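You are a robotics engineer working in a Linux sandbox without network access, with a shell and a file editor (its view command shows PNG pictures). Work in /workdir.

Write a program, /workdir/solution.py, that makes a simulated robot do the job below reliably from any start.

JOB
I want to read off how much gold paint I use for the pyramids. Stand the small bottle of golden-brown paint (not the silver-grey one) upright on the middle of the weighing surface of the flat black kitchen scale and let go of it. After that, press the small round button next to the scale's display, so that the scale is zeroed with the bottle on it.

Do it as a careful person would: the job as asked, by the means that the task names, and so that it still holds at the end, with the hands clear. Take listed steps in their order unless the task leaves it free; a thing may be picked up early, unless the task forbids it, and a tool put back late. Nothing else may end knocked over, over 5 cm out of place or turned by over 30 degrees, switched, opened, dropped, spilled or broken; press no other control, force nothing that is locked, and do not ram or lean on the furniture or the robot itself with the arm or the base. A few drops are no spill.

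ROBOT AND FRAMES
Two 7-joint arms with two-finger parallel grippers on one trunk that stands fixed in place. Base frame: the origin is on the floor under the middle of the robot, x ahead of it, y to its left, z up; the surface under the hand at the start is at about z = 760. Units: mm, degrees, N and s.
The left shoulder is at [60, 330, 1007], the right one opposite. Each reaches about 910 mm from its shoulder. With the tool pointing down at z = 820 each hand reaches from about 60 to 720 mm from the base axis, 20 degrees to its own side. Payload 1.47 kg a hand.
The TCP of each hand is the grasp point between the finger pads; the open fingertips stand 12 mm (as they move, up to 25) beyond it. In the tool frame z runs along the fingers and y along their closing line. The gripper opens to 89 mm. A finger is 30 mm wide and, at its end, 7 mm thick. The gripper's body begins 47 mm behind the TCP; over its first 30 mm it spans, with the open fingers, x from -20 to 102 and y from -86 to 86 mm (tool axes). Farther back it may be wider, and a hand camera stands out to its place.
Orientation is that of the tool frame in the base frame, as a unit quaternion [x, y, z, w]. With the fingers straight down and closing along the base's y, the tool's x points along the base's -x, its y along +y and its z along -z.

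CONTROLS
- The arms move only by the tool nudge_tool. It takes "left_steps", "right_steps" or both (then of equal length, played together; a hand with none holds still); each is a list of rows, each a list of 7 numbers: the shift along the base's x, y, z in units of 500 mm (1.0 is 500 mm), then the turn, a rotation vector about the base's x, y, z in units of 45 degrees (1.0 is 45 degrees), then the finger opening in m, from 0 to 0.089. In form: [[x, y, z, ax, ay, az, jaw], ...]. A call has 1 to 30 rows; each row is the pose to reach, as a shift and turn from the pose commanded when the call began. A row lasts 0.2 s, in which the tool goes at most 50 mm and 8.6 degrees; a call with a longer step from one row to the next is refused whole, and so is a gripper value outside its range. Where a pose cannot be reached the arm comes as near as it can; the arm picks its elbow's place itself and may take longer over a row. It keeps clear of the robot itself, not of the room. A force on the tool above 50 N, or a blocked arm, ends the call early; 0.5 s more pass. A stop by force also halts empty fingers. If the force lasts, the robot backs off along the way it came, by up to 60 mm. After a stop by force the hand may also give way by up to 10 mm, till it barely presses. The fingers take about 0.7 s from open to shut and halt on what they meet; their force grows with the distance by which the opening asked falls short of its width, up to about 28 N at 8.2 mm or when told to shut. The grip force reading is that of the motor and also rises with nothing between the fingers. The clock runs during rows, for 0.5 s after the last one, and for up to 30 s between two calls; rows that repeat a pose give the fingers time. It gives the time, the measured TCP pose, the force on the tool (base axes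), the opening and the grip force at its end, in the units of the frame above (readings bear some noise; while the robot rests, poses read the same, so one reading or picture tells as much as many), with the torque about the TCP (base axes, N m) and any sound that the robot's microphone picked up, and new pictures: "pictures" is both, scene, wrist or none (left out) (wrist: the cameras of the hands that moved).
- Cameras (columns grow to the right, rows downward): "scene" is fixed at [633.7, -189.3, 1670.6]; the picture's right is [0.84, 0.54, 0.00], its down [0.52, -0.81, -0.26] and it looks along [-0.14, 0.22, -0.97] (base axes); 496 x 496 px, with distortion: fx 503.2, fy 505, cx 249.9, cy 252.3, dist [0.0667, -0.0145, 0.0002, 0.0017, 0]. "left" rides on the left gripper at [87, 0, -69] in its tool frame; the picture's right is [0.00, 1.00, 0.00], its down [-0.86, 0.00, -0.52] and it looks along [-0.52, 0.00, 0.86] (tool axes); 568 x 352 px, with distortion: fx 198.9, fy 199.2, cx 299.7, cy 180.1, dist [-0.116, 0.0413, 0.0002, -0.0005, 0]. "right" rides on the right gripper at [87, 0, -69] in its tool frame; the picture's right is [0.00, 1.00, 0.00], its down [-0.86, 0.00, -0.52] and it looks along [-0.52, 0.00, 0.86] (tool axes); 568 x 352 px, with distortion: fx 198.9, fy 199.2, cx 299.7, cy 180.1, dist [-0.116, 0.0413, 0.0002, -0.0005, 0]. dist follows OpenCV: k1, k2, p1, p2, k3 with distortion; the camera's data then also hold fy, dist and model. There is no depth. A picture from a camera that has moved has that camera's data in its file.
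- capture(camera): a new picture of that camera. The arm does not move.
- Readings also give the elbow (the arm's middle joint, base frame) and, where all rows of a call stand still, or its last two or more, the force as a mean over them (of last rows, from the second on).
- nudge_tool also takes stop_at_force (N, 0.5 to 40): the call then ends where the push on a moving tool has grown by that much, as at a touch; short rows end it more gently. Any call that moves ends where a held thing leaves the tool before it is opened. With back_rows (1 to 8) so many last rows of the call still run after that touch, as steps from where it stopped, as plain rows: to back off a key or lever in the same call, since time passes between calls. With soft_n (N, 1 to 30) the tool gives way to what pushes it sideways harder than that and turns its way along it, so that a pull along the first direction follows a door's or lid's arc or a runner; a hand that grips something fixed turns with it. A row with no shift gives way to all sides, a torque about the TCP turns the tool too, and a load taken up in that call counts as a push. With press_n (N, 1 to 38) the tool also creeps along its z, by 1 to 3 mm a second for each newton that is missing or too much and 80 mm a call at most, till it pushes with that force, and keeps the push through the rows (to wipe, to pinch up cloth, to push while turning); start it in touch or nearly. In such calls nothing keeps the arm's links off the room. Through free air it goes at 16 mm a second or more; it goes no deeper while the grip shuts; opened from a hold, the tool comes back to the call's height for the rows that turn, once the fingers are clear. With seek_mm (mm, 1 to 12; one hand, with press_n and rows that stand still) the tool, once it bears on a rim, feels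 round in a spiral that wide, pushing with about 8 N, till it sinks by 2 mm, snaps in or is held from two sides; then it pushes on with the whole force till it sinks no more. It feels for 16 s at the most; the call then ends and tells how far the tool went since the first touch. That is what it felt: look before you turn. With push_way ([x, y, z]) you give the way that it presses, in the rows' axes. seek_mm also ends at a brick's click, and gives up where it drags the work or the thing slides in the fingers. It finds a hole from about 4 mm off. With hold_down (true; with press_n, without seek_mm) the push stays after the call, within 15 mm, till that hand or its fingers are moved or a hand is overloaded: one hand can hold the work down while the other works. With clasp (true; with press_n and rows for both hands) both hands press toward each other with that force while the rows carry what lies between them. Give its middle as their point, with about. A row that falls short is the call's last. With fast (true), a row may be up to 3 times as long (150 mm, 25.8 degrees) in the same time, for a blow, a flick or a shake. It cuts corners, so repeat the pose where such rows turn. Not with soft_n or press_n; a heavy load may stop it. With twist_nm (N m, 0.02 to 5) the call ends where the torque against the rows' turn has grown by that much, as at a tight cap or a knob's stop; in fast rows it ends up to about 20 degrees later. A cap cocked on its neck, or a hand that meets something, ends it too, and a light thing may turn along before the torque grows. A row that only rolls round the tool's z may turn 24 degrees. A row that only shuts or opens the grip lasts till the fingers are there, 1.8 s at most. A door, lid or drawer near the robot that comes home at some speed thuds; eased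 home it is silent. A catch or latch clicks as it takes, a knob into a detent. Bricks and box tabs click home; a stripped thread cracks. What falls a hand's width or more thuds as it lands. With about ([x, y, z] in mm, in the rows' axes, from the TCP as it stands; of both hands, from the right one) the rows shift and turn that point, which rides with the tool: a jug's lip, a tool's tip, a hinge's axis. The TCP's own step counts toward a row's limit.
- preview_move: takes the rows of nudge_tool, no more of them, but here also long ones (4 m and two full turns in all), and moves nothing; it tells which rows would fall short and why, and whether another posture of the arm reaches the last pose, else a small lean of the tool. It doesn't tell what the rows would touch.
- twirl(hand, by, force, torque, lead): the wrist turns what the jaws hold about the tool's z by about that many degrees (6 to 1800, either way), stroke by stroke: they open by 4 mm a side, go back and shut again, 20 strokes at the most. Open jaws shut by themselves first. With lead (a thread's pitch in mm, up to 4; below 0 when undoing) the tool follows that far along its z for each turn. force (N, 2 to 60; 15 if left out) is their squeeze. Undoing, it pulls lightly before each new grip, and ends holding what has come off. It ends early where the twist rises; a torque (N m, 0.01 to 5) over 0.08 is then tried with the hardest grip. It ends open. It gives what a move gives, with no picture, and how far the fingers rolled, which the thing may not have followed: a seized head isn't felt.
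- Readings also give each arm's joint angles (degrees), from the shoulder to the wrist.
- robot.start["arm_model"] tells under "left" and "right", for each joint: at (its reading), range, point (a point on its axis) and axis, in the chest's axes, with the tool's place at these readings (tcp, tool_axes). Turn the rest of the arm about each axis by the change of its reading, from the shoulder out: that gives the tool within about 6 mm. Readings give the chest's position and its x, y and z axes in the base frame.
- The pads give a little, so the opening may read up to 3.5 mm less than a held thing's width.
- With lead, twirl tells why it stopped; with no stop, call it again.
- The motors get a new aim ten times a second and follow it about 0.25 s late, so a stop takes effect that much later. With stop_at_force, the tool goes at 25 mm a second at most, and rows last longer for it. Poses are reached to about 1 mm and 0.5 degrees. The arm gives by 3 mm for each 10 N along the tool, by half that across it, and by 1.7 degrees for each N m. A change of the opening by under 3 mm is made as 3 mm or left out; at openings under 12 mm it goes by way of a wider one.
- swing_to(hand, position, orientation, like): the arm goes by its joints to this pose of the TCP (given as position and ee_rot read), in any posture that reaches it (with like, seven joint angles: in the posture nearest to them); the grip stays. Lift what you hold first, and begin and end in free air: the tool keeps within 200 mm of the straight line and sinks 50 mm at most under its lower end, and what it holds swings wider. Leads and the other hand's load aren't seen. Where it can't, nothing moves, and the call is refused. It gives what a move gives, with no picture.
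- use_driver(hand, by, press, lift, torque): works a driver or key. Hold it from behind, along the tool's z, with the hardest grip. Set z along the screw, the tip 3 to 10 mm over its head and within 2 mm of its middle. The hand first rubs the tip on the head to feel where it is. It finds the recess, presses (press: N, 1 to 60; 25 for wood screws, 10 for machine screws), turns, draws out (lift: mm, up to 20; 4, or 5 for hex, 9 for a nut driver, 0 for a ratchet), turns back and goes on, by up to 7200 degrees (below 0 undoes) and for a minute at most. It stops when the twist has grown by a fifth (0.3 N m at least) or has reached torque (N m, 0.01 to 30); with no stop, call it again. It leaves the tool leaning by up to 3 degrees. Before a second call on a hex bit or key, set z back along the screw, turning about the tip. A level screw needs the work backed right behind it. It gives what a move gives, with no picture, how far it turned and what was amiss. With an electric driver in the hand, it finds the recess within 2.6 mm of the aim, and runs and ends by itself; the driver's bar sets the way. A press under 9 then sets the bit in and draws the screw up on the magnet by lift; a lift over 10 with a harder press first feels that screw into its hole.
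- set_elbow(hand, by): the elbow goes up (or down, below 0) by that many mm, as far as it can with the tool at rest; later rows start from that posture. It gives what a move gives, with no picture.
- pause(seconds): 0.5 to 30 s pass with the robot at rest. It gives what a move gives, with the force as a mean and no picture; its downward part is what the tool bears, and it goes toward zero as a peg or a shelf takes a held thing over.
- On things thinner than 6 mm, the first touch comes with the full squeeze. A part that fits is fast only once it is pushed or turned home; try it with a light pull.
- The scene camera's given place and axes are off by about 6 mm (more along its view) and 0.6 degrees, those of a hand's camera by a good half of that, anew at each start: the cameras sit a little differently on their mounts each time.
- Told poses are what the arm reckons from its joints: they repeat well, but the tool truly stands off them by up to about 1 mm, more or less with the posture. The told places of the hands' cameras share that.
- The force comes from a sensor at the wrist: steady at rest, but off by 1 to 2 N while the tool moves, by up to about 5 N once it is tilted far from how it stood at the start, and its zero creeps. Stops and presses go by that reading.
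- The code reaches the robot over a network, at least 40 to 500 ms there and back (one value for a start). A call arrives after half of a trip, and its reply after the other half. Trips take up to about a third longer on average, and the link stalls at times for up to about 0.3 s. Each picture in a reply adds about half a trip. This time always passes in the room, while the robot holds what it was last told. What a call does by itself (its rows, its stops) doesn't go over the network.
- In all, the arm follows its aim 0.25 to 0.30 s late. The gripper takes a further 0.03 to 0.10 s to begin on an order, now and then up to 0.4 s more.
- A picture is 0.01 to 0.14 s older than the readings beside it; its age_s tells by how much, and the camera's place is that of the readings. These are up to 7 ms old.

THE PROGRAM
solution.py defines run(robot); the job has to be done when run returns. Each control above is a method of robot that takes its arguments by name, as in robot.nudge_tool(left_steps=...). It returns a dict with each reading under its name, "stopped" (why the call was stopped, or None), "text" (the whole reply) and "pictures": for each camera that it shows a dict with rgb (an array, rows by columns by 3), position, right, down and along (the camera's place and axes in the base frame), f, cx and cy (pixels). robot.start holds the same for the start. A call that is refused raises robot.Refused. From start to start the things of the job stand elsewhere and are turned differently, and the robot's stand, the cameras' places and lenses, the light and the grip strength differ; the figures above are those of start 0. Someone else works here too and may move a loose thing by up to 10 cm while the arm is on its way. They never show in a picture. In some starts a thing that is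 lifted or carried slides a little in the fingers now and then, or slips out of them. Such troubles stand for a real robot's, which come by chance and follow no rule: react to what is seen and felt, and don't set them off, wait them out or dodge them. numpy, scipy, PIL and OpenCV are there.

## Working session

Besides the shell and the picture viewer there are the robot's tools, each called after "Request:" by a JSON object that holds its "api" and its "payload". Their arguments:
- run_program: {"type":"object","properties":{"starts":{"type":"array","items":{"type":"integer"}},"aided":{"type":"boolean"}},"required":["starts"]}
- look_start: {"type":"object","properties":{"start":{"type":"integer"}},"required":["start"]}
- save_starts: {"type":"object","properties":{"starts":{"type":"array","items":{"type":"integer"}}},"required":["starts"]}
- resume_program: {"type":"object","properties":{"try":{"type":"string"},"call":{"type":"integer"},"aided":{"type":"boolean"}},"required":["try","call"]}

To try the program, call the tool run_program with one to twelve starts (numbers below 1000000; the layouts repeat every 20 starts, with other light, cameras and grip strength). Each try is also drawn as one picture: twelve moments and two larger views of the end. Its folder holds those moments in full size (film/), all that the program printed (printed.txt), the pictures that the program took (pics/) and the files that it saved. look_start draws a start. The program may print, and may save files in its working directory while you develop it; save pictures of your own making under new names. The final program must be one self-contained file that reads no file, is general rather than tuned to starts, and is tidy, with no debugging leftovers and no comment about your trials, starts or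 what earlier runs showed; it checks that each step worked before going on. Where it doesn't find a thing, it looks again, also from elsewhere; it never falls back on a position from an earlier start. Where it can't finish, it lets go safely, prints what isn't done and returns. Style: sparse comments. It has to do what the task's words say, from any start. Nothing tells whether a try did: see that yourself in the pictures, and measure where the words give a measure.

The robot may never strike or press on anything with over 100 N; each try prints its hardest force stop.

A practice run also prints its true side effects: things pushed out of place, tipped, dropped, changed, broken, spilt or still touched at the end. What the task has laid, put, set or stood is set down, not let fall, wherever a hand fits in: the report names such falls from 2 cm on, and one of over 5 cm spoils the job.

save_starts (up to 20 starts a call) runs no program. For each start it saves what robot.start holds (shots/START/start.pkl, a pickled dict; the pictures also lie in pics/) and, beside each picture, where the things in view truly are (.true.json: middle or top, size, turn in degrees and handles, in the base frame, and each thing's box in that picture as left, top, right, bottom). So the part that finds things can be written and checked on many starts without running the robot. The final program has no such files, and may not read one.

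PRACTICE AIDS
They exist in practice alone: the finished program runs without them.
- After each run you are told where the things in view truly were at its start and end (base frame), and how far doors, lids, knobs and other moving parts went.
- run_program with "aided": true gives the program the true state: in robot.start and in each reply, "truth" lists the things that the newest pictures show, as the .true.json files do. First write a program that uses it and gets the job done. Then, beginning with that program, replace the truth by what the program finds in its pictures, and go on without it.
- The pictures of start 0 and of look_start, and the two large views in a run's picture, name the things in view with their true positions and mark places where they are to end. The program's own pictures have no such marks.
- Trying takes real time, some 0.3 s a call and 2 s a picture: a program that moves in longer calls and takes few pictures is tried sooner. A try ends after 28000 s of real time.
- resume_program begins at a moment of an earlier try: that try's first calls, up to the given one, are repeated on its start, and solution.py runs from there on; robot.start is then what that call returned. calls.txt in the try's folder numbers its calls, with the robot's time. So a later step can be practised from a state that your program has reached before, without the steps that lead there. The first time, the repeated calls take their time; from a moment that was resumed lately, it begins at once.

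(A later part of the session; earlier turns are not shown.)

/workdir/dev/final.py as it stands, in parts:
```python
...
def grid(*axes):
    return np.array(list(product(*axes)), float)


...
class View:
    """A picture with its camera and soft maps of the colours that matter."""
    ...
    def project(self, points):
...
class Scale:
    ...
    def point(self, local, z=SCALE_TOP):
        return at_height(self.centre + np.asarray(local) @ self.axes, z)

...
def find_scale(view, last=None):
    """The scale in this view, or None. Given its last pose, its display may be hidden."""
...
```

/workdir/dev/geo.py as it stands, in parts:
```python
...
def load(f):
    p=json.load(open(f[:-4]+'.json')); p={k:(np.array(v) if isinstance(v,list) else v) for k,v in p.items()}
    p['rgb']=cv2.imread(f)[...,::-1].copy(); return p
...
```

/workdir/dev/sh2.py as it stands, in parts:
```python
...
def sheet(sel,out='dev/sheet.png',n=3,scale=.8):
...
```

Request:
{"api": "run_program", "payload": {"starts": [100,101,102,103,104,105,106,107,108,109,110,111]}}

```text
start 100: the program ran to its end; ended at 62 s after 34 calls; force stops 0; side effects: none; picture: runs/010_start100/film.png
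truly, at the start (base frame, mm): gold paint bottle middle [777.0, 8.0, 807.0], turned -121.0 degrees; kitchen scale pan top [578.0, 0.0, 778.0], turned -90.0 degrees; kitchen scale tare button middle [474.0, -55.0, 779.0], slid to -0.0 (shut 0.0, open 2.0); kitchen scale middle [560.0, 0.0, 769.0], turned -90.0 degrees; gold paint cap middle [777.0, 8.0, 849.0], turned -121.0 degrees; folded gold pyramid middle [724.0, -292.0, 792.0], its own corners [[847.0, -300.0, 767.0], [847.0, -291.0, 767.0], [661.0, -182.0, 762.0], [655.0, -398.0, 762.0]], 73% lying open; dish of silver paint middle [760.0, 230.0, 774.0], turned -90.0 degrees; wide flat brush middle [701.0, 330.0, 767.0], turned 2.0 degrees; medium flat brush middle [706.0, 389.0, 766.0], turned -2.0 degrees
truly, at the end (base frame, mm): gold paint bottle middle [582.0, -2.0, 825.0], turned -129.0 degrees; kitchen scale tare button middle [474.0, -55.0, 779.0], slid to -0.0 (shut 0.0, open 2.0); gold paint cap middle [582.0, -2.0, 867.0], turned -129.0 degrees; kitchen scale middle [560.0, 0.0, 769.0], turned -90.0 degrees; wide flat brush middle [701.0, 330.0, 767.0], turned 2.0 degrees; medium flat brush middle [706.0, 389.0, 766.0], turned -2.0 degrees; dish of silver paint middle [760.0, 230.0, 774.0], turned -90.0 degrees; narrow flat brush middle [696.0, 443.0, 766.0], turned 4.0 degrees; folded gold pyramid middle [724.0, -292.0, 792.0], its own corners [[847.0, -300.0, 767.0], [847.0, -291.0, 767.0], [661.0, -182.0, 762.0], [655.0, -398.0, 762.0]], 73% lying open; top silver blank middle [777.0, -289.0, 764.0], its own corners [[676.0, -151.0, 764.0], [622.0, -360.0, 761.0], [834.0, -414.0, 767.0], [892.0, -209.0, 766.0]], 100% lying open; dish of gold paint middle [860.0, 230.0, 774.0], turned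 -90.0 degrees; gold pyramid blank middle [785.0, -299.0, 763.0], its own corners [[650.0, -179.0, 762.0], [652.0, -392.0, 762.0], [863.0, -415.0, 764.0], [884.0, -201.0, 765.0]], 100% lying open; gold pyramid blank middle [784.0, -303.0, 761.0], its own corners [[654.0, -182.0, 761.0], [646.0, -402.0, 761.0], [865.0, -420.0, 762.0], [884.0, -199.0, 762.0]], 100% lying open
truly, parts that move: kitchen scale tare button slides from 0 (shut) to 2 (open) mm: -0 at the start, -0 to 1.5 on the way, -0 at the end

start 101: the program ran to its end; ended at 59 s after 34 calls; force stops 0; side effects: none; picture: runs/010_start101/film.png
truly, at the start (base frame, mm): gold paint bottle middle [892.0, 86.0, 807.0], turned 22.0 degrees; kitchen scale pan top [578.0, 100.0, 778.0], turned -90.0 degrees; kitchen scale tare button middle [474.0, 45.0, 779.0], slid to -0.0 (shut 0.0, open 2.0); kitchen scale middle [560.0, 100.0, 769.0], turned -90.0 degrees
truly, at the end (base frame, mm): gold paint bottle middle [584.0, 100.0, 825.0], turned 15.0 degrees; kitchen scale pan top [578.0, 100.0, 778.0], turned -90.0 degrees; kitchen scale tare button middle [474.0, 45.0, 779.0], slid to -0.0 (shut 0.0, open 2.0); gold paint cap middle [584.0, 100.0, 867.0], turned 15.0 degrees; kitchen scale middle [560.0, 100.0, 769.0], turned -90.0 degrees; folded gold pyramid middle [724.0, -192.0, 792.0], its own corners [[847.0, -200.0, 767.0], [847.0, -191.0, 767.0], [661.0, -82.0, 762.0], [655.0, -298.0, 762.0]], 73% lying open; top silver blank middle [778.0, -189.0, 764.0], its own corners [[676.0, -51.0, 764.0], [622.0, -260.0, 761.0], [834.0, -314.0, 767.0], [892.0, -109.0, 766.0]], 100% lying open; gold pyramid blank middle [785.0, -199.0, 763.0], its own corners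 [[650.0, -79.0, 762.0], [652.0, -292.0, 762.0], [863.0, -315.0, 764.0], [884.0, -101.0, 765.0]], 100% lying open; gold pyramid blank middle [784.0, -203.0, 761.0], its own corners [[654.0, -82.0, 761.0], [646.0, -302.0, 761.0], [865.0, -320.0, 762.0], [884.0, -99.0, 762.0]], 100% lying open; silver pyramid blank middle [785.0, -206.0, 761.0], its own corners [[653.0, -84.0, 760.0], [649.0, -306.0, 760.0], [862.0, -322.0, 762.0], [889.0, -104.0, 761.0]], 100% lying open; silver pyramid blank middle [787.0, -203.0, 762.0], its own corners [[658.0, -82.0, 761.0], [642.0, -295.0, 762.0], [869.0, -318.0, 764.0], [891.0, -107.0, 764.0]], 100% lying open; silver pyramid blank middle [788.0, -205.0, 762.0], its own corners [[656.0, -84.0, 761.0], [648.0, -299.0, 761.0], [868.0, -320.0, 763.0], [892.0, -107.0, 763.0]], 100% lying open; dish of silver paint middle [760.0, 330.0, 774.0], turned -90.0 degrees; wide flat brush middle [701.0, 430.0, 767.0], turned 2.0 degrees
truly, parts that move: kitchen scale tare button slides from 0 (shut) to 2 (open) mm: -0 at the start, -0 to 1.5 on the way, -0 at the end

start 102: the program ran to its end; ended at 65 s after 35 calls; force stops 0; side effects: none; picture: runs/010_start102/film.png
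truly, at the start (base frame, mm): gold paint bottle middle [943.0, 293.0, 807.0], turned -143.0 degrees; kitchen scale pan top [578.0, 300.0, 778.0], turned -90.0 degrees; kitchen scale tare button middle [474.0, 245.0, 779.0], slid to -0.0 (shut 0.0, open 2.0); kitchen scale middle [560.0, 300.0, 769.0], turned -90.0 degrees; folded gold pyramid middle [724.0, 8.0, 792.0], its own corners [[847.0, 0.0, 767.0], [847.0, 9.0, 767.0], [661.0, 118.0, 762.0], [655.0, -98.0, 762.0]], 73% lying open; top silver blank middle [778.0, 11.0, 764.0], its own corners [[676.0, 149.0, 764.0], [622.0, -60.0, 761.0], [835.0, -114.0, 767.0], [892.0, 91.0, 766.0]], 100% lying open; gold pyramid blank middle [785.0, 1.0, 763.0], its own corners [[650.0, 121.0, 762.0], [652.0, -92.0, 762.0], [863.0, -115.0, 764.0], [884.0, 99.0, 765.0]], 100% lying open; gold pyramid blank middle [784.0, -3.0, 761.0], its own corners [[654.0, 118.0, 761.0], [646.0, -102.0, 761.0], [865.0, -120.0, 762.0], [884.0, 101.0, 762.0]], 100% lying open; silver pyramid blank middle [785.0, -6.0, 761.0], its own corners [[653.0, 116.0, 760.0], [649.0, -106.0, 760.0], [862.0, -122.0, 762.0], [889.0, 96.0, 761.0]], 100% lying open; silver pyramid blank middle [787.0, -3.0, 762.0], its own corners [[658.0, 118.0, 761.0], [642.0, -95.0, 762.0], [869.0, -118.0, 764.0], [891.0, 93.0, 764.0]], 100% lying open; silver pyramid blank middle [788.0, -5.0, 762.0], its own corners [[656.0, 116.0, 761.0], [648.0, -99.0, 761.0], [868.0, -120.0, 763.0], [892.0, 93.0, 763.0]], 100% lying open; dish of silver paint middle [760.0, 530.0, 774.0], turned -90.0 degrees; wide flat brush middle [701.0, 630.0, 767.0], turned 2.0 degrees
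truly, at the end (base frame, mm): gold paint bottle middle [581.0, 299.0, 825.0], turned -139.0 degrees; kitchen scale pan top [578.0, 300.0, 778.0], turned -90.0 degrees; kitchen scale tare button middle [474.0, 245.0, 779.0], slid to -0.0 (shut 0.0, open 2.0); gold paint cap middle [581.0, 299.0, 867.0], turned -139.0 degrees; kitchen scale middle [560.0, 300.0, 769.0], turned -90.0 degrees; folded gold pyramid middle [724.0, 8.0, 792.0], its own corners [[847.0, 0.0, 767.0], [847.0, 9.0, 767.0], [661.0, 118.0, 762.0], [655.0, -98.0, 762.0]], 73% lying open; top silver blank middle [778.0, 11.0, 764.0], its own corners [[676.0, 149.0, 764.0], [622.0, -60.0, 761.0], [835.0, -114.0, 767.0], [892.0, 91.0, 766.0]], 100% lying open; gold pyramid blank middle [785.0, 1.0, 763.0], its own corners [[650.0, 121.0, 762.0], [652.0, -92.0, 762.0], [863.0, -115.0, 764.0], [884.0, 99.0, 765.0]], 100% lying open; gold pyramid blank middle [784.0, -3.0, 761.0], its own corners [[654.0, 118.0, 761.0], [646.0, -102.0, 761.0], [865.0, -120.0, 762.0], [884.0, 101.0, 762.0]], 100% lying open; silver pyramid blank middle [785.0, -6.0, 761.0], its own corners [[653.0, 116.0, 760.0], [649.0, -106.0, 760.0], [862.0, -122.0, 762.0], [889.0, 96.0, 761.0]], 100% lying open; silver pyramid blank middle [787.0, -3.0, 762.0], its own corners [[658.0, 118.0, 761.0], [642.0, -95.0, 762.0], [869.0, -118.0, 764.0], [891.0, 93.0, 764.0]], 100% lying open; silver pyramid blank middle [788.0, -5.0, 762.0], its own corners [[656.0, 116.0, 761.0], [648.0, -99.0, 761.0], [868.0, -120.0, 763.0], [892.0, 93.0, 763.0]], 100% lying open; dish of silver paint middle [760.0, 530.0, 774.0], turned -90.0 degrees
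truly, parts that move: kitchen scale tare button slides from 0 (shut) to 2 (open) mm: -0 at the start, -0 to 1.5 on the way, -0 at the end

start 103: the program ran to its end; ended at 68 s after 36 calls; force stops 0; side effects: none; picture: runs/010_start103/film.png
truly, at the start (base frame, mm): gold paint bottle middle [873.0, 49.0, 807.0], turned 67.0 degrees; kitchen scale pan top [578.0, 0.0, 778.0], turned -90.0 degrees; kitchen scale tare button middle [474.0, -55.0, 779.0], slid to -0.0 (shut 0.0, open 2.0); kitchen scale middle [560.0, 0.0, 769.0], turned -90.0 degrees; folded gold pyramid middle [724.0, -292.0, 792.0], its own corners [[847.0, -300.0, 767.0], [847.0, -291.0, 767.0], [661.0, -182.0, 762.0], [655.0, -398.0, 762.0]], 73% lying open
truly, at the end (base frame, mm): gold paint bottle middle [579.0, -1.0, 825.0], turned 54.0 degrees; kitchen scale tare button middle [474.0, -55.0, 779.0], slid to -0.0 (shut 0.0, open 2.0); gold paint cap middle [579.0, -1.0, 867.0], turned 54.0 degrees; kitchen scale middle [560.0, 0.0, 769.0], turned -90.0 degrees; wide flat brush middle [701.0, 330.0, 767.0], turned 2.0 degrees; medium flat brush middle [706.0, 389.0, 766.0], turned -2.0 degrees; dish of silver paint middle [760.0, 230.0, 774.0], turned -90.0 degrees; narrow flat brush middle [696.0, 443.0, 766.0], turned 4.0 degrees; folded gold pyramid middle [724.0, -292.0, 792.0], its own corners [[847.0, -300.0, 767.0], [847.0, -291.0, 767.0], [661.0, -182.0, 762.0], [655.0, -398.0, 762.0]], 73% lying open; top silver blank middle [777.0, -289.0, 764.0], its own corners [[676.0, -151.0, 764.0], [622.0, -360.0, 761.0], [834.0, -414.0, 767.0], [892.0, -209.0, 766.0]], 100% lying open; dish of gold paint middle [860.0, 230.0, 774.0], turned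 -90.0 degrees; gold pyramid blank middle [785.0, -299.0, 763.0], its own corners [[650.0, -179.0, 762.0], [652.0, -392.0, 762.0], [863.0, -415.0, 764.0], [884.0, -201.0, 765.0]], 100% lying open; gold pyramid blank middle [784.0, -303.0, 761.0], its own corners [[654.0, -182.0, 761.0], [646.0, -402.0, 761.0], [865.0, -420.0, 762.0], [884.0, -199.0, 762.0]], 100% lying open
truly, parts that move: kitchen scale tare button slides from 0 (shut) to 2 (open) mm: -0 at the start, -0 to 1.5 on the way, -0 at the end

start 104: the program ran to its end; ended at 56 s after 32 calls; force stops 0; side effects: none; picture: runs/010_start104/film.png
truly, at the start (base frame, mm): gold paint bottle middle [760.0, 93.0, 807.0], turned -166.0 degrees; kitchen scale pan top [578.0, 50.0, 778.0], turned -90.0 degrees; kitchen scale tare button middle [474.0, -5.0, 779.0], slid to -0.0 (shut 0.0, open 2.0); kitchen scale middle [560.0, 50.0, 769.0], turned -90.0 degrees; folded gold pyramid middle [724.0, -242.0, 792.0], its own corners [[847.0, -250.0, 767.0], [847.0, -241.0, 767.0], [661.0, -132.0, 762.0], [655.0, -348.0, 762.0]], 73% lying open; gold paint cap middle [760.0, 93.0, 849.0], turned -166.0 degrees; top silver blank middle [778.0, -239.0, 764.0], its own corners [[676.0, -101.0, 764.0], [622.0, -310.0, 761.0], [835.0, -363.0, 767.0], [892.0, -159.0, 766.0]], 100% lying open; gold pyramid blank middle [785.0, -249.0, 763.0], its own corners [[650.0, -129.0, 762.0], [652.0, -342.0, 762.0], [863.0, -365.0, 764.0], [884.0, -151.0, 765.0]], 100% lying open; gold pyramid blank middle [784.0, -253.0, 761.0], its own corners [[654.0, -132.0, 761.0], [646.0, -352.0, 761.0], [865.0, -369.0, 762.0], [884.0, -149.0, 762.0]], 100% lying open; silver pyramid blank middle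 [785.0, -256.0, 761.0], its own corners [[653.0, -134.0, 760.0], [649.0, -355.0, 760.0], [862.0, -372.0, 762.0], [889.0, -154.0, 761.0]], 100% lying open; silver pyramid blank middle [787.0, -253.0, 762.0], its own corners [[658.0, -132.0, 761.0], [642.0, -345.0, 762.0], [869.0, -368.0, 764.0], [891.0, -157.0, 764.0]], 100% lying open; silver pyramid blank middle [788.0, -255.0, 762.0], its own corners [[656.0, -134.0, 761.0], [648.0, -349.0, 761.0], [868.0, -370.0, 763.0], [892.0, -157.0, 763.0]], 100% lying open
truly, at the end (base frame, mm): gold paint bottle middle [578.0, 48.0, 825.0], turned -177.0 degrees; kitchen scale pan top [578.0, 50.0, 778.0], turned -90.0 degrees; kitchen scale tare button middle [474.0, -5.0, 779.0], slid to -0.0 (shut 0.0, open 2.0); gold paint cap middle [578.0, 48.0, 867.0], turned -177.0 degrees; kitchen scale middle [560.0, 50.0, 769.0], turned -90.0 degrees; folded gold pyramid middle [724.0, -242.0, 792.0], its own corners [[847.0, -250.0, 767.0], [847.0, -241.0, 767.0], [661.0, -132.0, 762.0], [655.0, -348.0, 762.0]], 73% lying open; top silver blank middle [778.0, -239.0, 764.0], its own corners [[676.0, -101.0, 764.0], [622.0, -310.0, 761.0], [835.0, -363.0, 767.0], [892.0, -159.0, 766.0]], 100% lying open; gold pyramid blank middle [785.0, -249.0, 763.0], its own corners [[650.0, -129.0, 762.0], [652.0, -342.0, 762.0], [863.0, -365.0, 764.0], [884.0, -151.0, 765.0]], 100% lying open; gold pyramid blank middle [784.0, -253.0, 761.0], its own corners [[654.0, -132.0, 761.0], [646.0, -352.0, 761.0], [865.0, -369.0, 762.0], [884.0, -149.0, 762.0]], 100% lying open; silver pyramid blank middle [785.0, -256.0, 761.0], its own corners [[653.0, -134.0, 760.0], [649.0, -355.0, 760.0], [862.0, -372.0, 762.0], [889.0, -154.0, 761.0]],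 100% lying open; silver pyramid blank middle [787.0, -253.0, 762.0], its own corners [[658.0, -132.0, 761.0], [642.0, -345.0, 762.0], [869.0, -368.0, 764.0], [891.0, -157.0, 764.0]], 100% lying open; silver pyramid blank middle [788.0, -255.0, 762.0], its own corners [[656.0, -134.0, 761.0], [648.0, -349.0, 761.0], [868.0, -370.0, 763.0], [892.0, -157.0, 763.0]], 100% lying open; dish of silver paint middle [760.0, 280.0, 774.0], turned -90.0 degrees; wide flat brush middle [701.0, 380.0, 767.0], turned 2.0 degrees
truly, parts that move: kitchen scale tare button slides from 0 (shut) to 2 (open) mm: -0 at the start, -0 to 1.4 on the way, -0 at the end

start 105: the program ran to its end; ended at 73 s after 35 calls; force stops 0; side effects: none; picture: runs/010_start105/film.png
truly, at the start (base frame, mm): gold paint bottle middle [899.0, 81.0, 807.0], turned -50.0 degrees; kitchen scale pan top [578.0, 0.0, 778.0], turned -90.0 degrees; kitchen scale tare button middle [474.0, -55.0, 779.0], slid to -0.0 (shut 0.0, open 2.0); kitchen scale middle [560.0, 0.0, 769.0], turned -90.0 degrees; folded gold pyramid middle [724.0, -292.0, 792.0], its own corners [[847.0, -300.0, 767.0], [847.0, -291.0, 767.0], [661.0, -182.0, 762.0], [655.0, -398.0, 762.0]], 73% lying open; wide flat brush middle [701.0, 330.0, 767.0], turned 2.0 degrees; dish of silver paint middle [760.0, 230.0, 774.0], turned -90.0 degrees; medium flat brush middle [706.0, 389.0, 766.0], turned -2.0 degrees; narrow flat brush middle [696.0, 443.0, 766.0], turned 4.0 degrees
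truly, at the end (base frame, mm): gold paint bottle middle [580.0, -3.0, 825.0], turned -67.0 degrees; kitchen scale tare button middle [474.0, -55.0, 779.0], slid to -0.0 (shut 0.0, open 2.0); gold paint cap middle [580.0, -3.0, 867.0], turned -67.0 degrees; kitchen scale middle [560.0, 0.0, 769.0], turned -90.0 degrees; wide flat brush middle [701.0, 330.0, 767.0], turned 2.0 degrees; medium flat brush middle [706.0, 389.0, 766.0], turned -2.0 degrees; dish of silver paint middle [760.0, 230.0, 774.0], turned -90.0 degrees; narrow flat brush middle [696.0, 443.0, 766.0], turned 4.0 degrees; folded gold pyramid middle [724.0, -292.0, 792.0], its own corners [[847.0, -300.0, 767.0], [847.0, -291.0, 767.0], [661.0, -182.0, 762.0], [655.0, -398.0, 762.0]], 73% lying open; top silver blank middle [777.0, -289.0, 764.0], its own corners [[676.0, -151.0, 764.0], [622.0, -360.0, 761.0], [834.0, -414.0, 767.0], [892.0, -209.0, 766.0]], 100% lying open; dish of gold paint middle [860.0, 230.0, 774.0], turned -90.0 degrees; gold pyramid blank middle [785.0, -299.0, 763.0], its own corners [[650.0, -179.0, 762.0], [652.0, -392.0, 762.0], [863.0, -415.0, 764.0], [884.0, -201.0, 765.0]], 100% lying open; gold pyramid blank middle [784.0, -303.0, 761.0], its own corners [[654.0, -182.0, 761.0], [646.0, -402.0, 761.0], [865.0, -420.0, 762.0], [884.0, -199.0, 762.0]], 100% lying open
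truly, parts that move: kitchen scale tare button slides from 0 (shut) to 2 (open) mm: -0 at the start, -0 to 1.5 on the way, -0 at the end

start 106: the program ran to its end; ended at 68 s after 36 calls; force stops 0; side effects: none; picture: runs/010_start106/film.png
truly, at the start (base frame, mm): gold paint bottle middle [874.0, 109.0, 807.0], turned 107.0 degrees; kitchen scale pan top [578.0, 0.0, 778.0], turned -90.0 degrees; kitchen scale tare button middle [474.0, -55.0, 779.0], slid to -0.0 (shut 0.0, open 2.0); kitchen scale middle [560.0, 0.0, 769.0], turned -90.0 degrees; wide flat brush middle [701.0, 330.0, 767.0], turned 2.0 degrees; dish of silver paint middle [760.0, 230.0, 774.0], turned -90.0 degrees; medium flat brush middle [706.0, 389.0, 766.0], turned -2.0 degrees; narrow flat brush middle [696.0, 443.0, 766.0], turned 4.0 degrees; folded gold pyramid middle [724.0, -292.0, 792.0], its own corners [[847.0, -300.0, 767.0], [847.0, -291.0, 767.0], [661.0, -182.0, 762.0], [655.0, -398.0, 762.0]], 73% lying open; gold paint cap middle [874.0, 109.0, 849.0], turned 107.0 degrees
truly, at the end (base frame, mm): gold paint bottle middle [581.0, 0.0, 825.0], turned 90.0 degrees; kitchen scale tare button middle [474.0, -55.0, 779.0], slid to -0.0 (shut 0.0, open 2.0); gold paint cap middle [581.0, 0.0, 867.0], turned 90.0 degrees; kitchen scale middle [560.0, 0.0, 769.0], turned -90.0 degrees; wide flat brush middle [701.0, 330.0, 767.0], turned 2.0 degrees; medium flat brush middle [706.0, 389.0, 766.0], turned -2.0 degrees; dish of silver paint middle [760.0, 230.0, 774.0], turned -90.0 degrees; narrow flat brush middle [696.0, 443.0, 766.0], turned 4.0 degrees; folded gold pyramid middle [724.0, -292.0, 792.0], its own corners [[847.0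, -300.0, 767.0], [847.0, -291.0, 767.0], [661.0, -182.0, 762.0], [655.0, -398.0, 762.0]], 73% lying open; top silver blank middle [777.0, -289.0, 764.0], its own corners [[676.0, -151.0, 764.0], [622.0, -360.0, 761.0], [834.0, -414.0, 767.0], [892.0, -209.0, 766.0]], 100% lying open; dish of gold paint middle [860.0, 230.0, 774.0], turned -90.0 degrees; gold pyramid blank middle [785.0, -299.0, 763.0], its own corners [[650.0, -179.0, 762.0], [652.0, -392.0, 762.0], [863.0, -415.0, 764.0], [884.0, -201.0, 765.0]], 100% lying open; gold pyramid blank middle [784.0, -303.0, 761.0], its own corners [[654.0, -182.0, 761.0], [646.0, -402.0, 761.0], [865.0, -420.0, 762.0], [884.0, -199.0, 762.0]], 100% lying open; silver pyramid blank middle [785.0, -306.0, 761.0], its own corners [[653.0, -184.0, 760.0], [649.0, -406.0, 760.0], [862.0, -422.0, 762.0], [889.0, -204.0, 761.0]], 100% lying open
truly, parts that move: kitchen scale tare button slides from 0 (shut) to 2 (open) mm: -0 at the start, -0 to 1.5 on the way, -0 at the end

start 107: the program ran to its end; ended at 81 s after 36 calls; force stops 0; side effects: none; picture: runs/010_start107/film.png
truly, at the start (base frame, mm): gold paint bottle middle [862.0, 133.0, 807.0], turned -103.0 degrees; kitchen scale pan top [578.0, 0.0, 778.0], turned -90.0 degrees; kitchen scale tare button middle [474.0, -55.0, 779.0], slid to -0.0 (shut 0.0, open 2.0); kitchen scale middle [560.0, 0.0, 769.0], turned -90.0 degrees; folded gold pyramid middle [724.0, -292.0, 792.0], its own corners [[847.0, -300.0, 767.0], [847.0, -291.0, 767.0], [661.0, -182.0, 762.0], [655.0, -398.0, 762.0]], 73% lying open; top silver blank middle [777.0, -289.0, 764.0], its own corners [[676.0, -151.0, 764.0], [622.0, -360.0, 761.0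], [834.0, -414.0, 767.0], [892.0, -209.0, 766.0]], 100% lying open
truly, at the end (base frame, mm): gold paint bottle middle [581.0, -1.0, 825.0], turned -121.0 degrees; kitchen scale tare button middle [474.0, -55.0, 779.0], slid to -0.0 (shut 0.0, open 2.0); gold paint cap middle [581.0, -1.0, 867.0], turned -121.0 degrees; kitchen scale middle [560.0, 0.0, 769.0], turned -90.0 degrees; wide flat brush middle [701.0, 330.0, 767.0], turned 2.0 degrees; medium flat brush middle [706.0, 389.0, 766.0], turned -2.0 degrees; dish of silver paint middle [760.0, 230.0, 774.0], turned -90.0 degrees; narrow flat brush middle [696.0, 443.0, 766.0], turned 4.0 degrees; folded gold pyramid middle [724.0, -292.0, 792.0], its own corners [[847.0, -300.0, 767.0], [847.0, -291.0, 767.0], [661.0, -182.0, 762.0], [655.0, -398.0, 762.0]], 73% lying open; top silver blank middle [777.0, -289.0, 764.0], its own corners [[676.0, -151.0, 764.0], [622.0, -360.0, 761.0], [834.0, -414.0, 767.0], [892.0, -209.0, 766.0]], 100% lying open; dish of gold paint middle [860.0, 230.0, 774.0], turned -90.0 degrees; gold pyramid blank middle [785.0, -299.0, 763.0], its own corners [[650.0, -179.0, 762.0], [652.0, -392.0, 762.0], [863.0, -415.0, 764.0], [884.0, -201.0, 765.0]], 100% lying open; gold pyramid blank middle [784.0, -303.0, 761.0], its own corners [[654.0, -182.0, 761.0], [646.0, -402.0, 761.0], [865.0, -420.0, 762.0], [884.0, -199.0, 762.0]], 100% lying open
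truly, parts that move: kitchen scale tare button slides from 0 (shut) to 2 (open) mm: -0 at the start, -0 to 1.5 on the way, -0 at the end

start 108: the program ran to its end; ended at 76 s after 36 calls; force stops 0; side effects: none; picture: runs/010_start108/film.png
truly, at the start (base frame, mm): gold paint bottle middle [862.0, 40.0, 807.0], turned -4.0 degrees; kitchen scale pan top [578.0, 0.0, 778.0], turned -90.0 degrees; kitchen scale tare button middle [474.0, -55.0, 779.0], slid to -0.0 (shut 0.0, open 2.0); kitchen scale middle [560.0, 0.0, 769.0], turned -90.0 degrees; folded gold pyramid middle [724.0, -292.0, 792.0], its own corners [[847.0, -300.0, 767.0], [847.0, -291.0, 767.0], [661.0, -182.0, 762.0], [655.0, -398.0, 762.0]], 73% lying open; dish of silver paint middle [760.0, 230.0, 774.0], turned -90.0 degrees; wide flat brush middle [701.0, 330.0, 767.0], turned 2.0 degrees; medium flat brush middle [706.0, 389.0, 766.0], turned -2.0 degrees
truly, at the end (base frame, mm): gold paint bottle middle [582.0, -1.0, 825.0], turned -16.0 degrees; kitchen scale tare button middle [474.0, -55.0, 779.0], slid to -0.0 (shut 0.0, open 2.0); gold paint cap middle [582.0, -1.0, 867.0], turned -16.0 degrees; kitchen scale middle [560.0, 0.0, 769.0], turned -90.0 degrees; wide flat brush middle [701.0, 330.0, 767.0], turned 2.0 degrees; medium flat brush middle [706.0, 389.0, 766.0], turned -2.0 degrees; dish of silver paint middle [760.0, 230.0, 774.0], turned -90.0 degrees; narrow flat brush middle [696.0, 443.0, 766.0], turned 4.0 degrees; folded gold pyramid middle [724.0, -292.0, 792.0], its own corners [[847.0, -300.0, 767.0], [847.0, -291.0, 767.0], [661.0, -182.0, 762.0], [655.0, -398.0, 762.0]], 73% lying open; dish of gold paint middle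 [860.0, 230.0, 774.0], turned -90.0 degrees; top silver blank middle [777.0, -289.0, 764.0], its own corners [[676.0, -151.0, 764.0], [622.0, -360.0, 761.0], [834.0, -414.0, 767.0], [892.0, -209.0, 766.0]], 100% lying open; gold pyramid blank middle [785.0, -299.0, 763.0], its own corners [[650.0, -179.0, 762.0], [652.0, -392.0, 762.0], [863.0, -415.0, 764.0], [884.0, -201.0, 765.0]], 100% lying open; gold pyramid blank middle [784.0, -303.0, 761.0], its own corners [[654.0, -182.0, 761.0], [646.0, -402.0, 761.0], [865.0, -420.0, 762.0], [884.0, -199.0, 762.0]], 100% lying open
truly, parts that move: kitchen scale tare button slides from 0 (shut) to 2 (open) mm: -0 at the start, -0 to 1.5 on the way, -0 at the end

start 109: the program ran to its end; ended at 63 s after 36 calls; force stops 0; side effects: none; picture: runs/010_start109/film.png
truly, at the start (base frame, mm): gold paint bottle middle [818.0, 21.0, 807.0], turned 82.0 degrees; kitchen scale pan top [628.0, 0.0, 778.0], turned -90.0 degrees; kitchen scale tare button middle [524.0, -55.0, 779.0], slid to -0.0 (shut 0.0, open 2.0); folded gold pyramid middle [774.0, -292.0, 792.0], its own corners [[897.0, -300.0, 767.0], [897.0, -291.0, 767.0], [711.0, -182.0, 762.0], [705.0, -398.0, 762.0]], 73% lying open; kitchen scale middle [610.0, 0.0, 769.0], turned -90.0 degrees; top silver blank middle [827.0, -289.0, 764.0], its own corners [[726.0, -151.0, 764.0], [672.0, -360.0, 761.0], [884.0, -414.0, 767.0], [942.0, -209.0, 766.0]], 100% lying open; gold pyramid blank middle [835.0, -299.0, 763.0], its own corners [[700.0, -179.0, 762.0], [702.0, -392.0, 762.0], [913.0, -415.0, 764.0], [934.0, -201.0, 765.0]], 100% lying open; gold pyramid blank middle [834.0, -303.0, 761.0], its own corners [[704.0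, -182.0, 761.0], [696.0, -403.0, 761.0], [915.0, -420.0, 762.0], [934.0, -199.0, 762.0]], 100% lying open; silver pyramid blank middle [835.0, -306.0, 761.0], its own corners [[703.0, -184.0, 760.0], [699.0, -406.0, 760.0], [912.0, -422.0, 762.0], [939.0, -204.0, 761.0]], 100% lying open; silver pyramid blank middle [837.0, -303.0, 762.0], its own corners [[708.0, -182.0, 761.0], [692.0, -395.0, 762.0], [919.0, -418.0, 764.0], [941.0, -207.0, 764.0]], 100% lying open; silver pyramid blank middle [838.0, -305.0, 762.0], its own corners [[706.0, -184.0, 761.0], [698.0, -399.0, 761.0], [918.0, -420.0, 763.0], [942.0, -207.0, 763.0]], 100% lying open; gold paint cap middle [818.0, 21.0, 849.0], turned 82.0 degrees
truly, at the end (base frame, mm): gold paint bottle middle [630.0, -1.0, 825.0], turned 74.0 degrees; kitchen scale tare button middle [524.0, -55.0, 779.0], slid to -0.0 (shut 0.0, open 2.0); gold paint cap middle [630.0, -1.0, 867.0], turned 74.0 degrees; kitchen scale middle [610.0, 0.0, 769.0], turned -90.0 degrees; wide flat brush middle [751.0, 330.0, 767.0], turned 2.0 degrees; medium flat brush middle [756.0, 389.0, 766.0], turned -2.0 degrees; dish of silver paint middle [810.0, 230.0, 774.0], turned -90.0 degrees; narrow flat brush middle [746.0, 443.0, 766.0], turned 4.0 degrees; folded gold pyramid middle [774.0, -292.0, 792.0], its own corners [[897.0, -300.0, 767.0], [897.0, -291.0, 767.0], [711.0, -182.0, 762.0], [705.0, -398.0, 762.0]], 73% lying open; dish of gold paint middle [910.0, 230.0, 774.0], turned -90.0 degrees; top silver blank middle [827.0, -289.0, 764.0], its own corners [[726.0, -151.0, 764.0], [672.0, -360.0, 761.0], [884.0, -414.0, 767.0], [942.0, -209.0, 766.0]], 100% lying open; gold pyramid blank middle [835.0, -299.0, 763.0],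 its own corners [[700.0, -179.0, 762.0], [702.0, -392.0, 762.0], [913.0, -415.0, 764.0], [934.0, -201.0, 765.0]], 100% lying open
truly, parts that move: kitchen scale tare button slides from 0 (shut) to 2 (open) mm: -0 at the start, -0 to 1.4 on the way, -0 at the end

start 110: the program ran to its end; ended at 67 s after 35 calls; force stops 0; side effects: none; picture: runs/010_start110/film.png
truly, at the start (base frame, mm): gold paint bottle middle [740.0, 129.0, 807.0], turned 146.0 degrees; kitchen scale pan top [578.0, 50.0, 778.0], turned -90.0 degrees; kitchen scale tare button middle [474.0, -5.0, 779.0], slid to -0.0 (shut 0.0, open 2.0); kitchen scale middle [560.0, 50.0, 769.0], turned -90.0 degrees; folded gold pyramid middle [724.0, -242.0, 792.0], its own corners [[847.0, -250.0, 767.0], [847.0, -241.0, 767.0], [661.0, -132.0, 762.0], [655.0, -348.0, 762.0]], 73% lying open; gold paint cap middle [740.0, 129.0, 849.0], turned 146.0 degrees; wide flat brush middle [701.0, 380.0, 767.0], turned 2.0 degrees
truly, at the end (base frame, mm): gold paint bottle middle [582.0, 51.0, 825.0], turned 135.0 degrees; kitchen scale pan top [578.0, 50.0, 778.0], turned -90.0 degrees; kitchen scale tare button middle [474.0, -5.0, 779.0], slid to -0.0 (shut 0.0, open 2.0); gold paint cap middle [582.0, 51.0, 867.0], turned 135.0 degrees; kitchen scale middle [560.0, 50.0, 769.0], turned -90.0 degrees; folded gold pyramid middle [724.0, -242.0, 792.0], its own corners [[847.0, -250.0, 767.0], [847.0, -241.0, 767.0], [661.0, -132.0, 762.0], [655.0, -348.0, 762.0]], 73% lying open; top silver blank middle [778.0, -239.0, 764.0], its own corners [[676.0, -101.0, 764.0], [622.0, -310.0, 761.0], [835.0, -363.0, 767.0], [892.0, -159.0, 766.0]], 100% lying open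; gold pyramid blank middle [785.0, -249.0, 763.0], its own corners [[650.0, -129.0, 762.0], [652.0, -342.0, 762.0], [863.0, -365.0, 764.0], [884.0, -151.0, 765.0]], 100% lying open; gold pyramid blank middle [784.0, -253.0, 761.0], its own corners [[654.0, -132.0, 761.0], [646.0, -352.0, 761.0], [865.0, -369.0, 762.0], [884.0, -149.0, 762.0]], 100% lying open; silver pyramid blank middle [785.0, -256.0, 761.0], its own corners [[653.0, -134.0, 760.0], [649.0, -355.0, 760.0], [862.0, -372.0, 762.0], [889.0, -154.0, 761.0]], 100% lying open; silver pyramid blank middle [787.0, -253.0, 762.0], its own corners [[658.0, -132.0, 761.0], [642.0, -345.0, 762.0], [869.0, -368.0, 764.0], [891.0, -157.0, 764.0]], 100% lying open; silver pyramid blank middle [788.0, -255.0, 762.0], its own corners [[656.0, -134.0, 761.0], [648.0, -349.0, 761.0], [868.0, -370.0, 763.0], [892.0, -157.0, 763.0]], 100% lying open; dish of silver paint middle [760.0, 280.0, 774.0], turned -90.0 degrees; wide flat brush middle [701.0, 380.0, 767.0], turned 2.0 degrees
truly, parts that move: kitchen scale tare button slides from 0 (shut) to 2 (open) mm: -0 at the start, -0 to 1.5 on the way, -0 at the end

start 111: the program ran to its end; ended at 66 s after 36 calls; force stops 0; side effects: none; picture: runs/010_start111/film.png
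truly, at the start (base frame, mm): gold paint bottle middle [802.0, 123.0, 807.0], turned 103.0 degrees; kitchen scale pan top [578.0, 0.0, 778.0], turned -90.0 degrees; kitchen scale tare button middle [474.0, -55.0, 779.0], slid to -0.0 (shut 0.0, open 2.0); kitchen scale middle [560.0, 0.0, 769.0], turned -90.0 degrees; folded gold pyramid middle [724.0, -292.0, 792.0], its own corners [[847.0, -300.0, 767.0], [847.0, -291.0, 767.0], [661.0, -182.0, 762.0], [655.0, -398.0, 762.0]], 73% lying open; wide flat brush middle [701.0, 330.0, 767.0], turned 2.0 degrees
truly, at the end (base frame, mm): gold paint bottle middle [579.0, -1.0, 825.0], turned 87.0 degrees; kitchen scale tare button middle [474.0, -55.0, 779.0], slid to -0.0 (shut 0.0, open 2.0); gold paint cap middle [579.0, -1.0, 867.0], turned 87.0 degrees; kitchen scale middle [560.0, 0.0, 769.0], turned -90.0 degrees; wide flat brush middle [701.0, 330.0, 767.0], turned 2.0 degrees; medium flat brush middle [706.0, 389.0, 766.0], turned -2.0 degrees; dish of silver paint middle [760.0, 230.0, 774.0], turned -90.0 degrees; narrow flat brush middle [696.0, 443.0, 766.0], turned 4.0 degrees; folded gold pyramid middle [724.0, -292.0, 792.0], its own corners [[847.0, -300.0, 767.0], [847.0, -291.0, 767.0], [661.0, -182.0, 762.0], [655.0, -398.0, 762.0]], 73% lying open; top silver blank middle [777.0, -289.0, 764.0], its own corners [[676.0, -151.0, 764.0], [622.0, -360.0, 761.0], [834.0, -414.0, 767.0], [892.0, -209.0, 766.0]], 100% lying open; dish of gold paint middle [860.0, 230.0, 774.0], turned -90.0 degrees; gold pyramid blank middle [785.0, -299.0, 763.0], its own corners [[650.0, -179.0, 762.0], [652.0, -392.0, 762.0], [863.0, -415.0, 764.0], [884.0, -201.0, 765.0]], 100% lying open; gold pyramid blank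 middle [784.0, -303.0, 761.0], its own corners [[654.0, -182.0, 761.0], [646.0, -402.0, 761.0], [865.0, -420.0, 762.0], [884.0, -199.0, 762.0]], 100% lying open
truly, parts that move: kitchen scale tare button slides from 0 (shut) to 2 (open) mm: -0 at the start, -0 to 1.4 on the way, -0 at the end
```

```bash
cd /workdir && ls runs/010_start100/pics runs/010_start100/film && cat runs/010_start100/calls.txt | awk '{printf "%s ",$4}'; echo; cat runs/010_*/printed.txt | head; cat runs/010_start100/pics/$(ls runs/010_start100/pics | grep json | tail -1); ls runs/010_start100
```

```text
runs/010_start100/film:
00_0s.png
01_0s.png
02_8s.png
03_15s.png
04_20s.png
05_25s.png
06_31s.png
07_38s.png
08_44s.png
09_52s.png
10_58s.png
11_62s.png

runs/010_start100/pics:
000_left.json
000_left.png
000_right.json
000_right.png
000_scene.json
000_scene.png
001_scene.json
001_scene.png
005_left.json
005_left.png
008_left.json
008_left.png
010_left.json
010_left.png
017_right.json
017_right.png
024_left.json
024_left.png
031_right.json
031_right.png
033_right.json
033_right.png
038_right.json
038_right.png
043_right.json
043_right.png
capture swing_to swing_to capture nudge_tool capture nudge_tool capture nudge_tool nudge_tool nudge_tool nudge_tool capture nudge_tool nudge_tool nudge_tool nudge_tool swing_to capture swing_to swing_to swing_to nudge_tool capture nudge_tool capture nudge_tool nudge_tool pause capture nudge_tool nudge_tool swing_to capture 
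{"position": [513.7, -41.5, 1109.1], "right": [0.5334, -0.8459, 0.0044], "down": [-0.8209, -0.5189, -0.2385], "along": [0.204, 0.1237, -0.9712], "f": 198.9, "cx": 299.7, "cy": 180.1, "fy": 199.2, "dist": [-0.116, 0.0413, 0.0002, -0.0005, 0], "model": "radial", "age_s": 0.027}calls.txt
film
film.png
pics
printed.txt
solution.py
```

```bash
cd /workdir && cat > dev/endsheet.py <<'E'
import sys,glob,json,cv2,numpy as np
sys.dont_write_bytecode=True; sys.path.insert(0,'/workdir/dev'); import final as S
tiles=[]
for d in sorted(glob.glob(sys.argv[1])):
    P=sorted(glob.glob(d+'/pics/*.png')); row=[]
    for f in P[-2:]:
        im=cv2.imread(f); pic=json.load(open(f[:-4]+'.json')); pic['position']=np.array(pic['position']); pic['rgb']=im[...,::-1]
        v=S.View(pic,np.zeros(3)); sc=S.find_scale(v)
        row.append((im,v,sc))
    im,v,sc=row[0]
    if sc:
        g=S.grid(np.arange(20,-20,-.4),np.arange(40,-70,-.5)).reshape(100,220,2)
        r,c=v.project(sc.point(g+S.DISPLAY)); a=cv2.remap(im,c.astype('f4'),r.astype('f4'),cv2.INTER_CUBIC)
    else: a=np.zeros((100,220,3),'u1')
    im,v,sc=row[1]
    r,c=v.project(sc.point(S.PAN,800)[None]) if sc else ([176],[284])
    b=cv2.resize(cv2.getRectSubPix(im,(190,173),(float(c[0]),float(r[0]))),(220,200),interpolation=cv2.INTER_CUBIC)
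    t=np.vstack([a,b]); cv2.putText(t,d.split('start')[1]+' n=%d'%len(open(d+'/calls.txt').readlines()),(4,118),0,.55,(0,255,255),1); tiles.append(t)
while len(tiles)%6: tiles.append(np.zeros_like(tiles[0]))
cv2.imwrite('dev/sheet.png',np.vstack([np.hstack(tiles[i:i+6]) for i in range(0,len(tiles),6)]))
E
python3 dev/endsheet.py 'runs/010_*'
```

```text
(no output)
```

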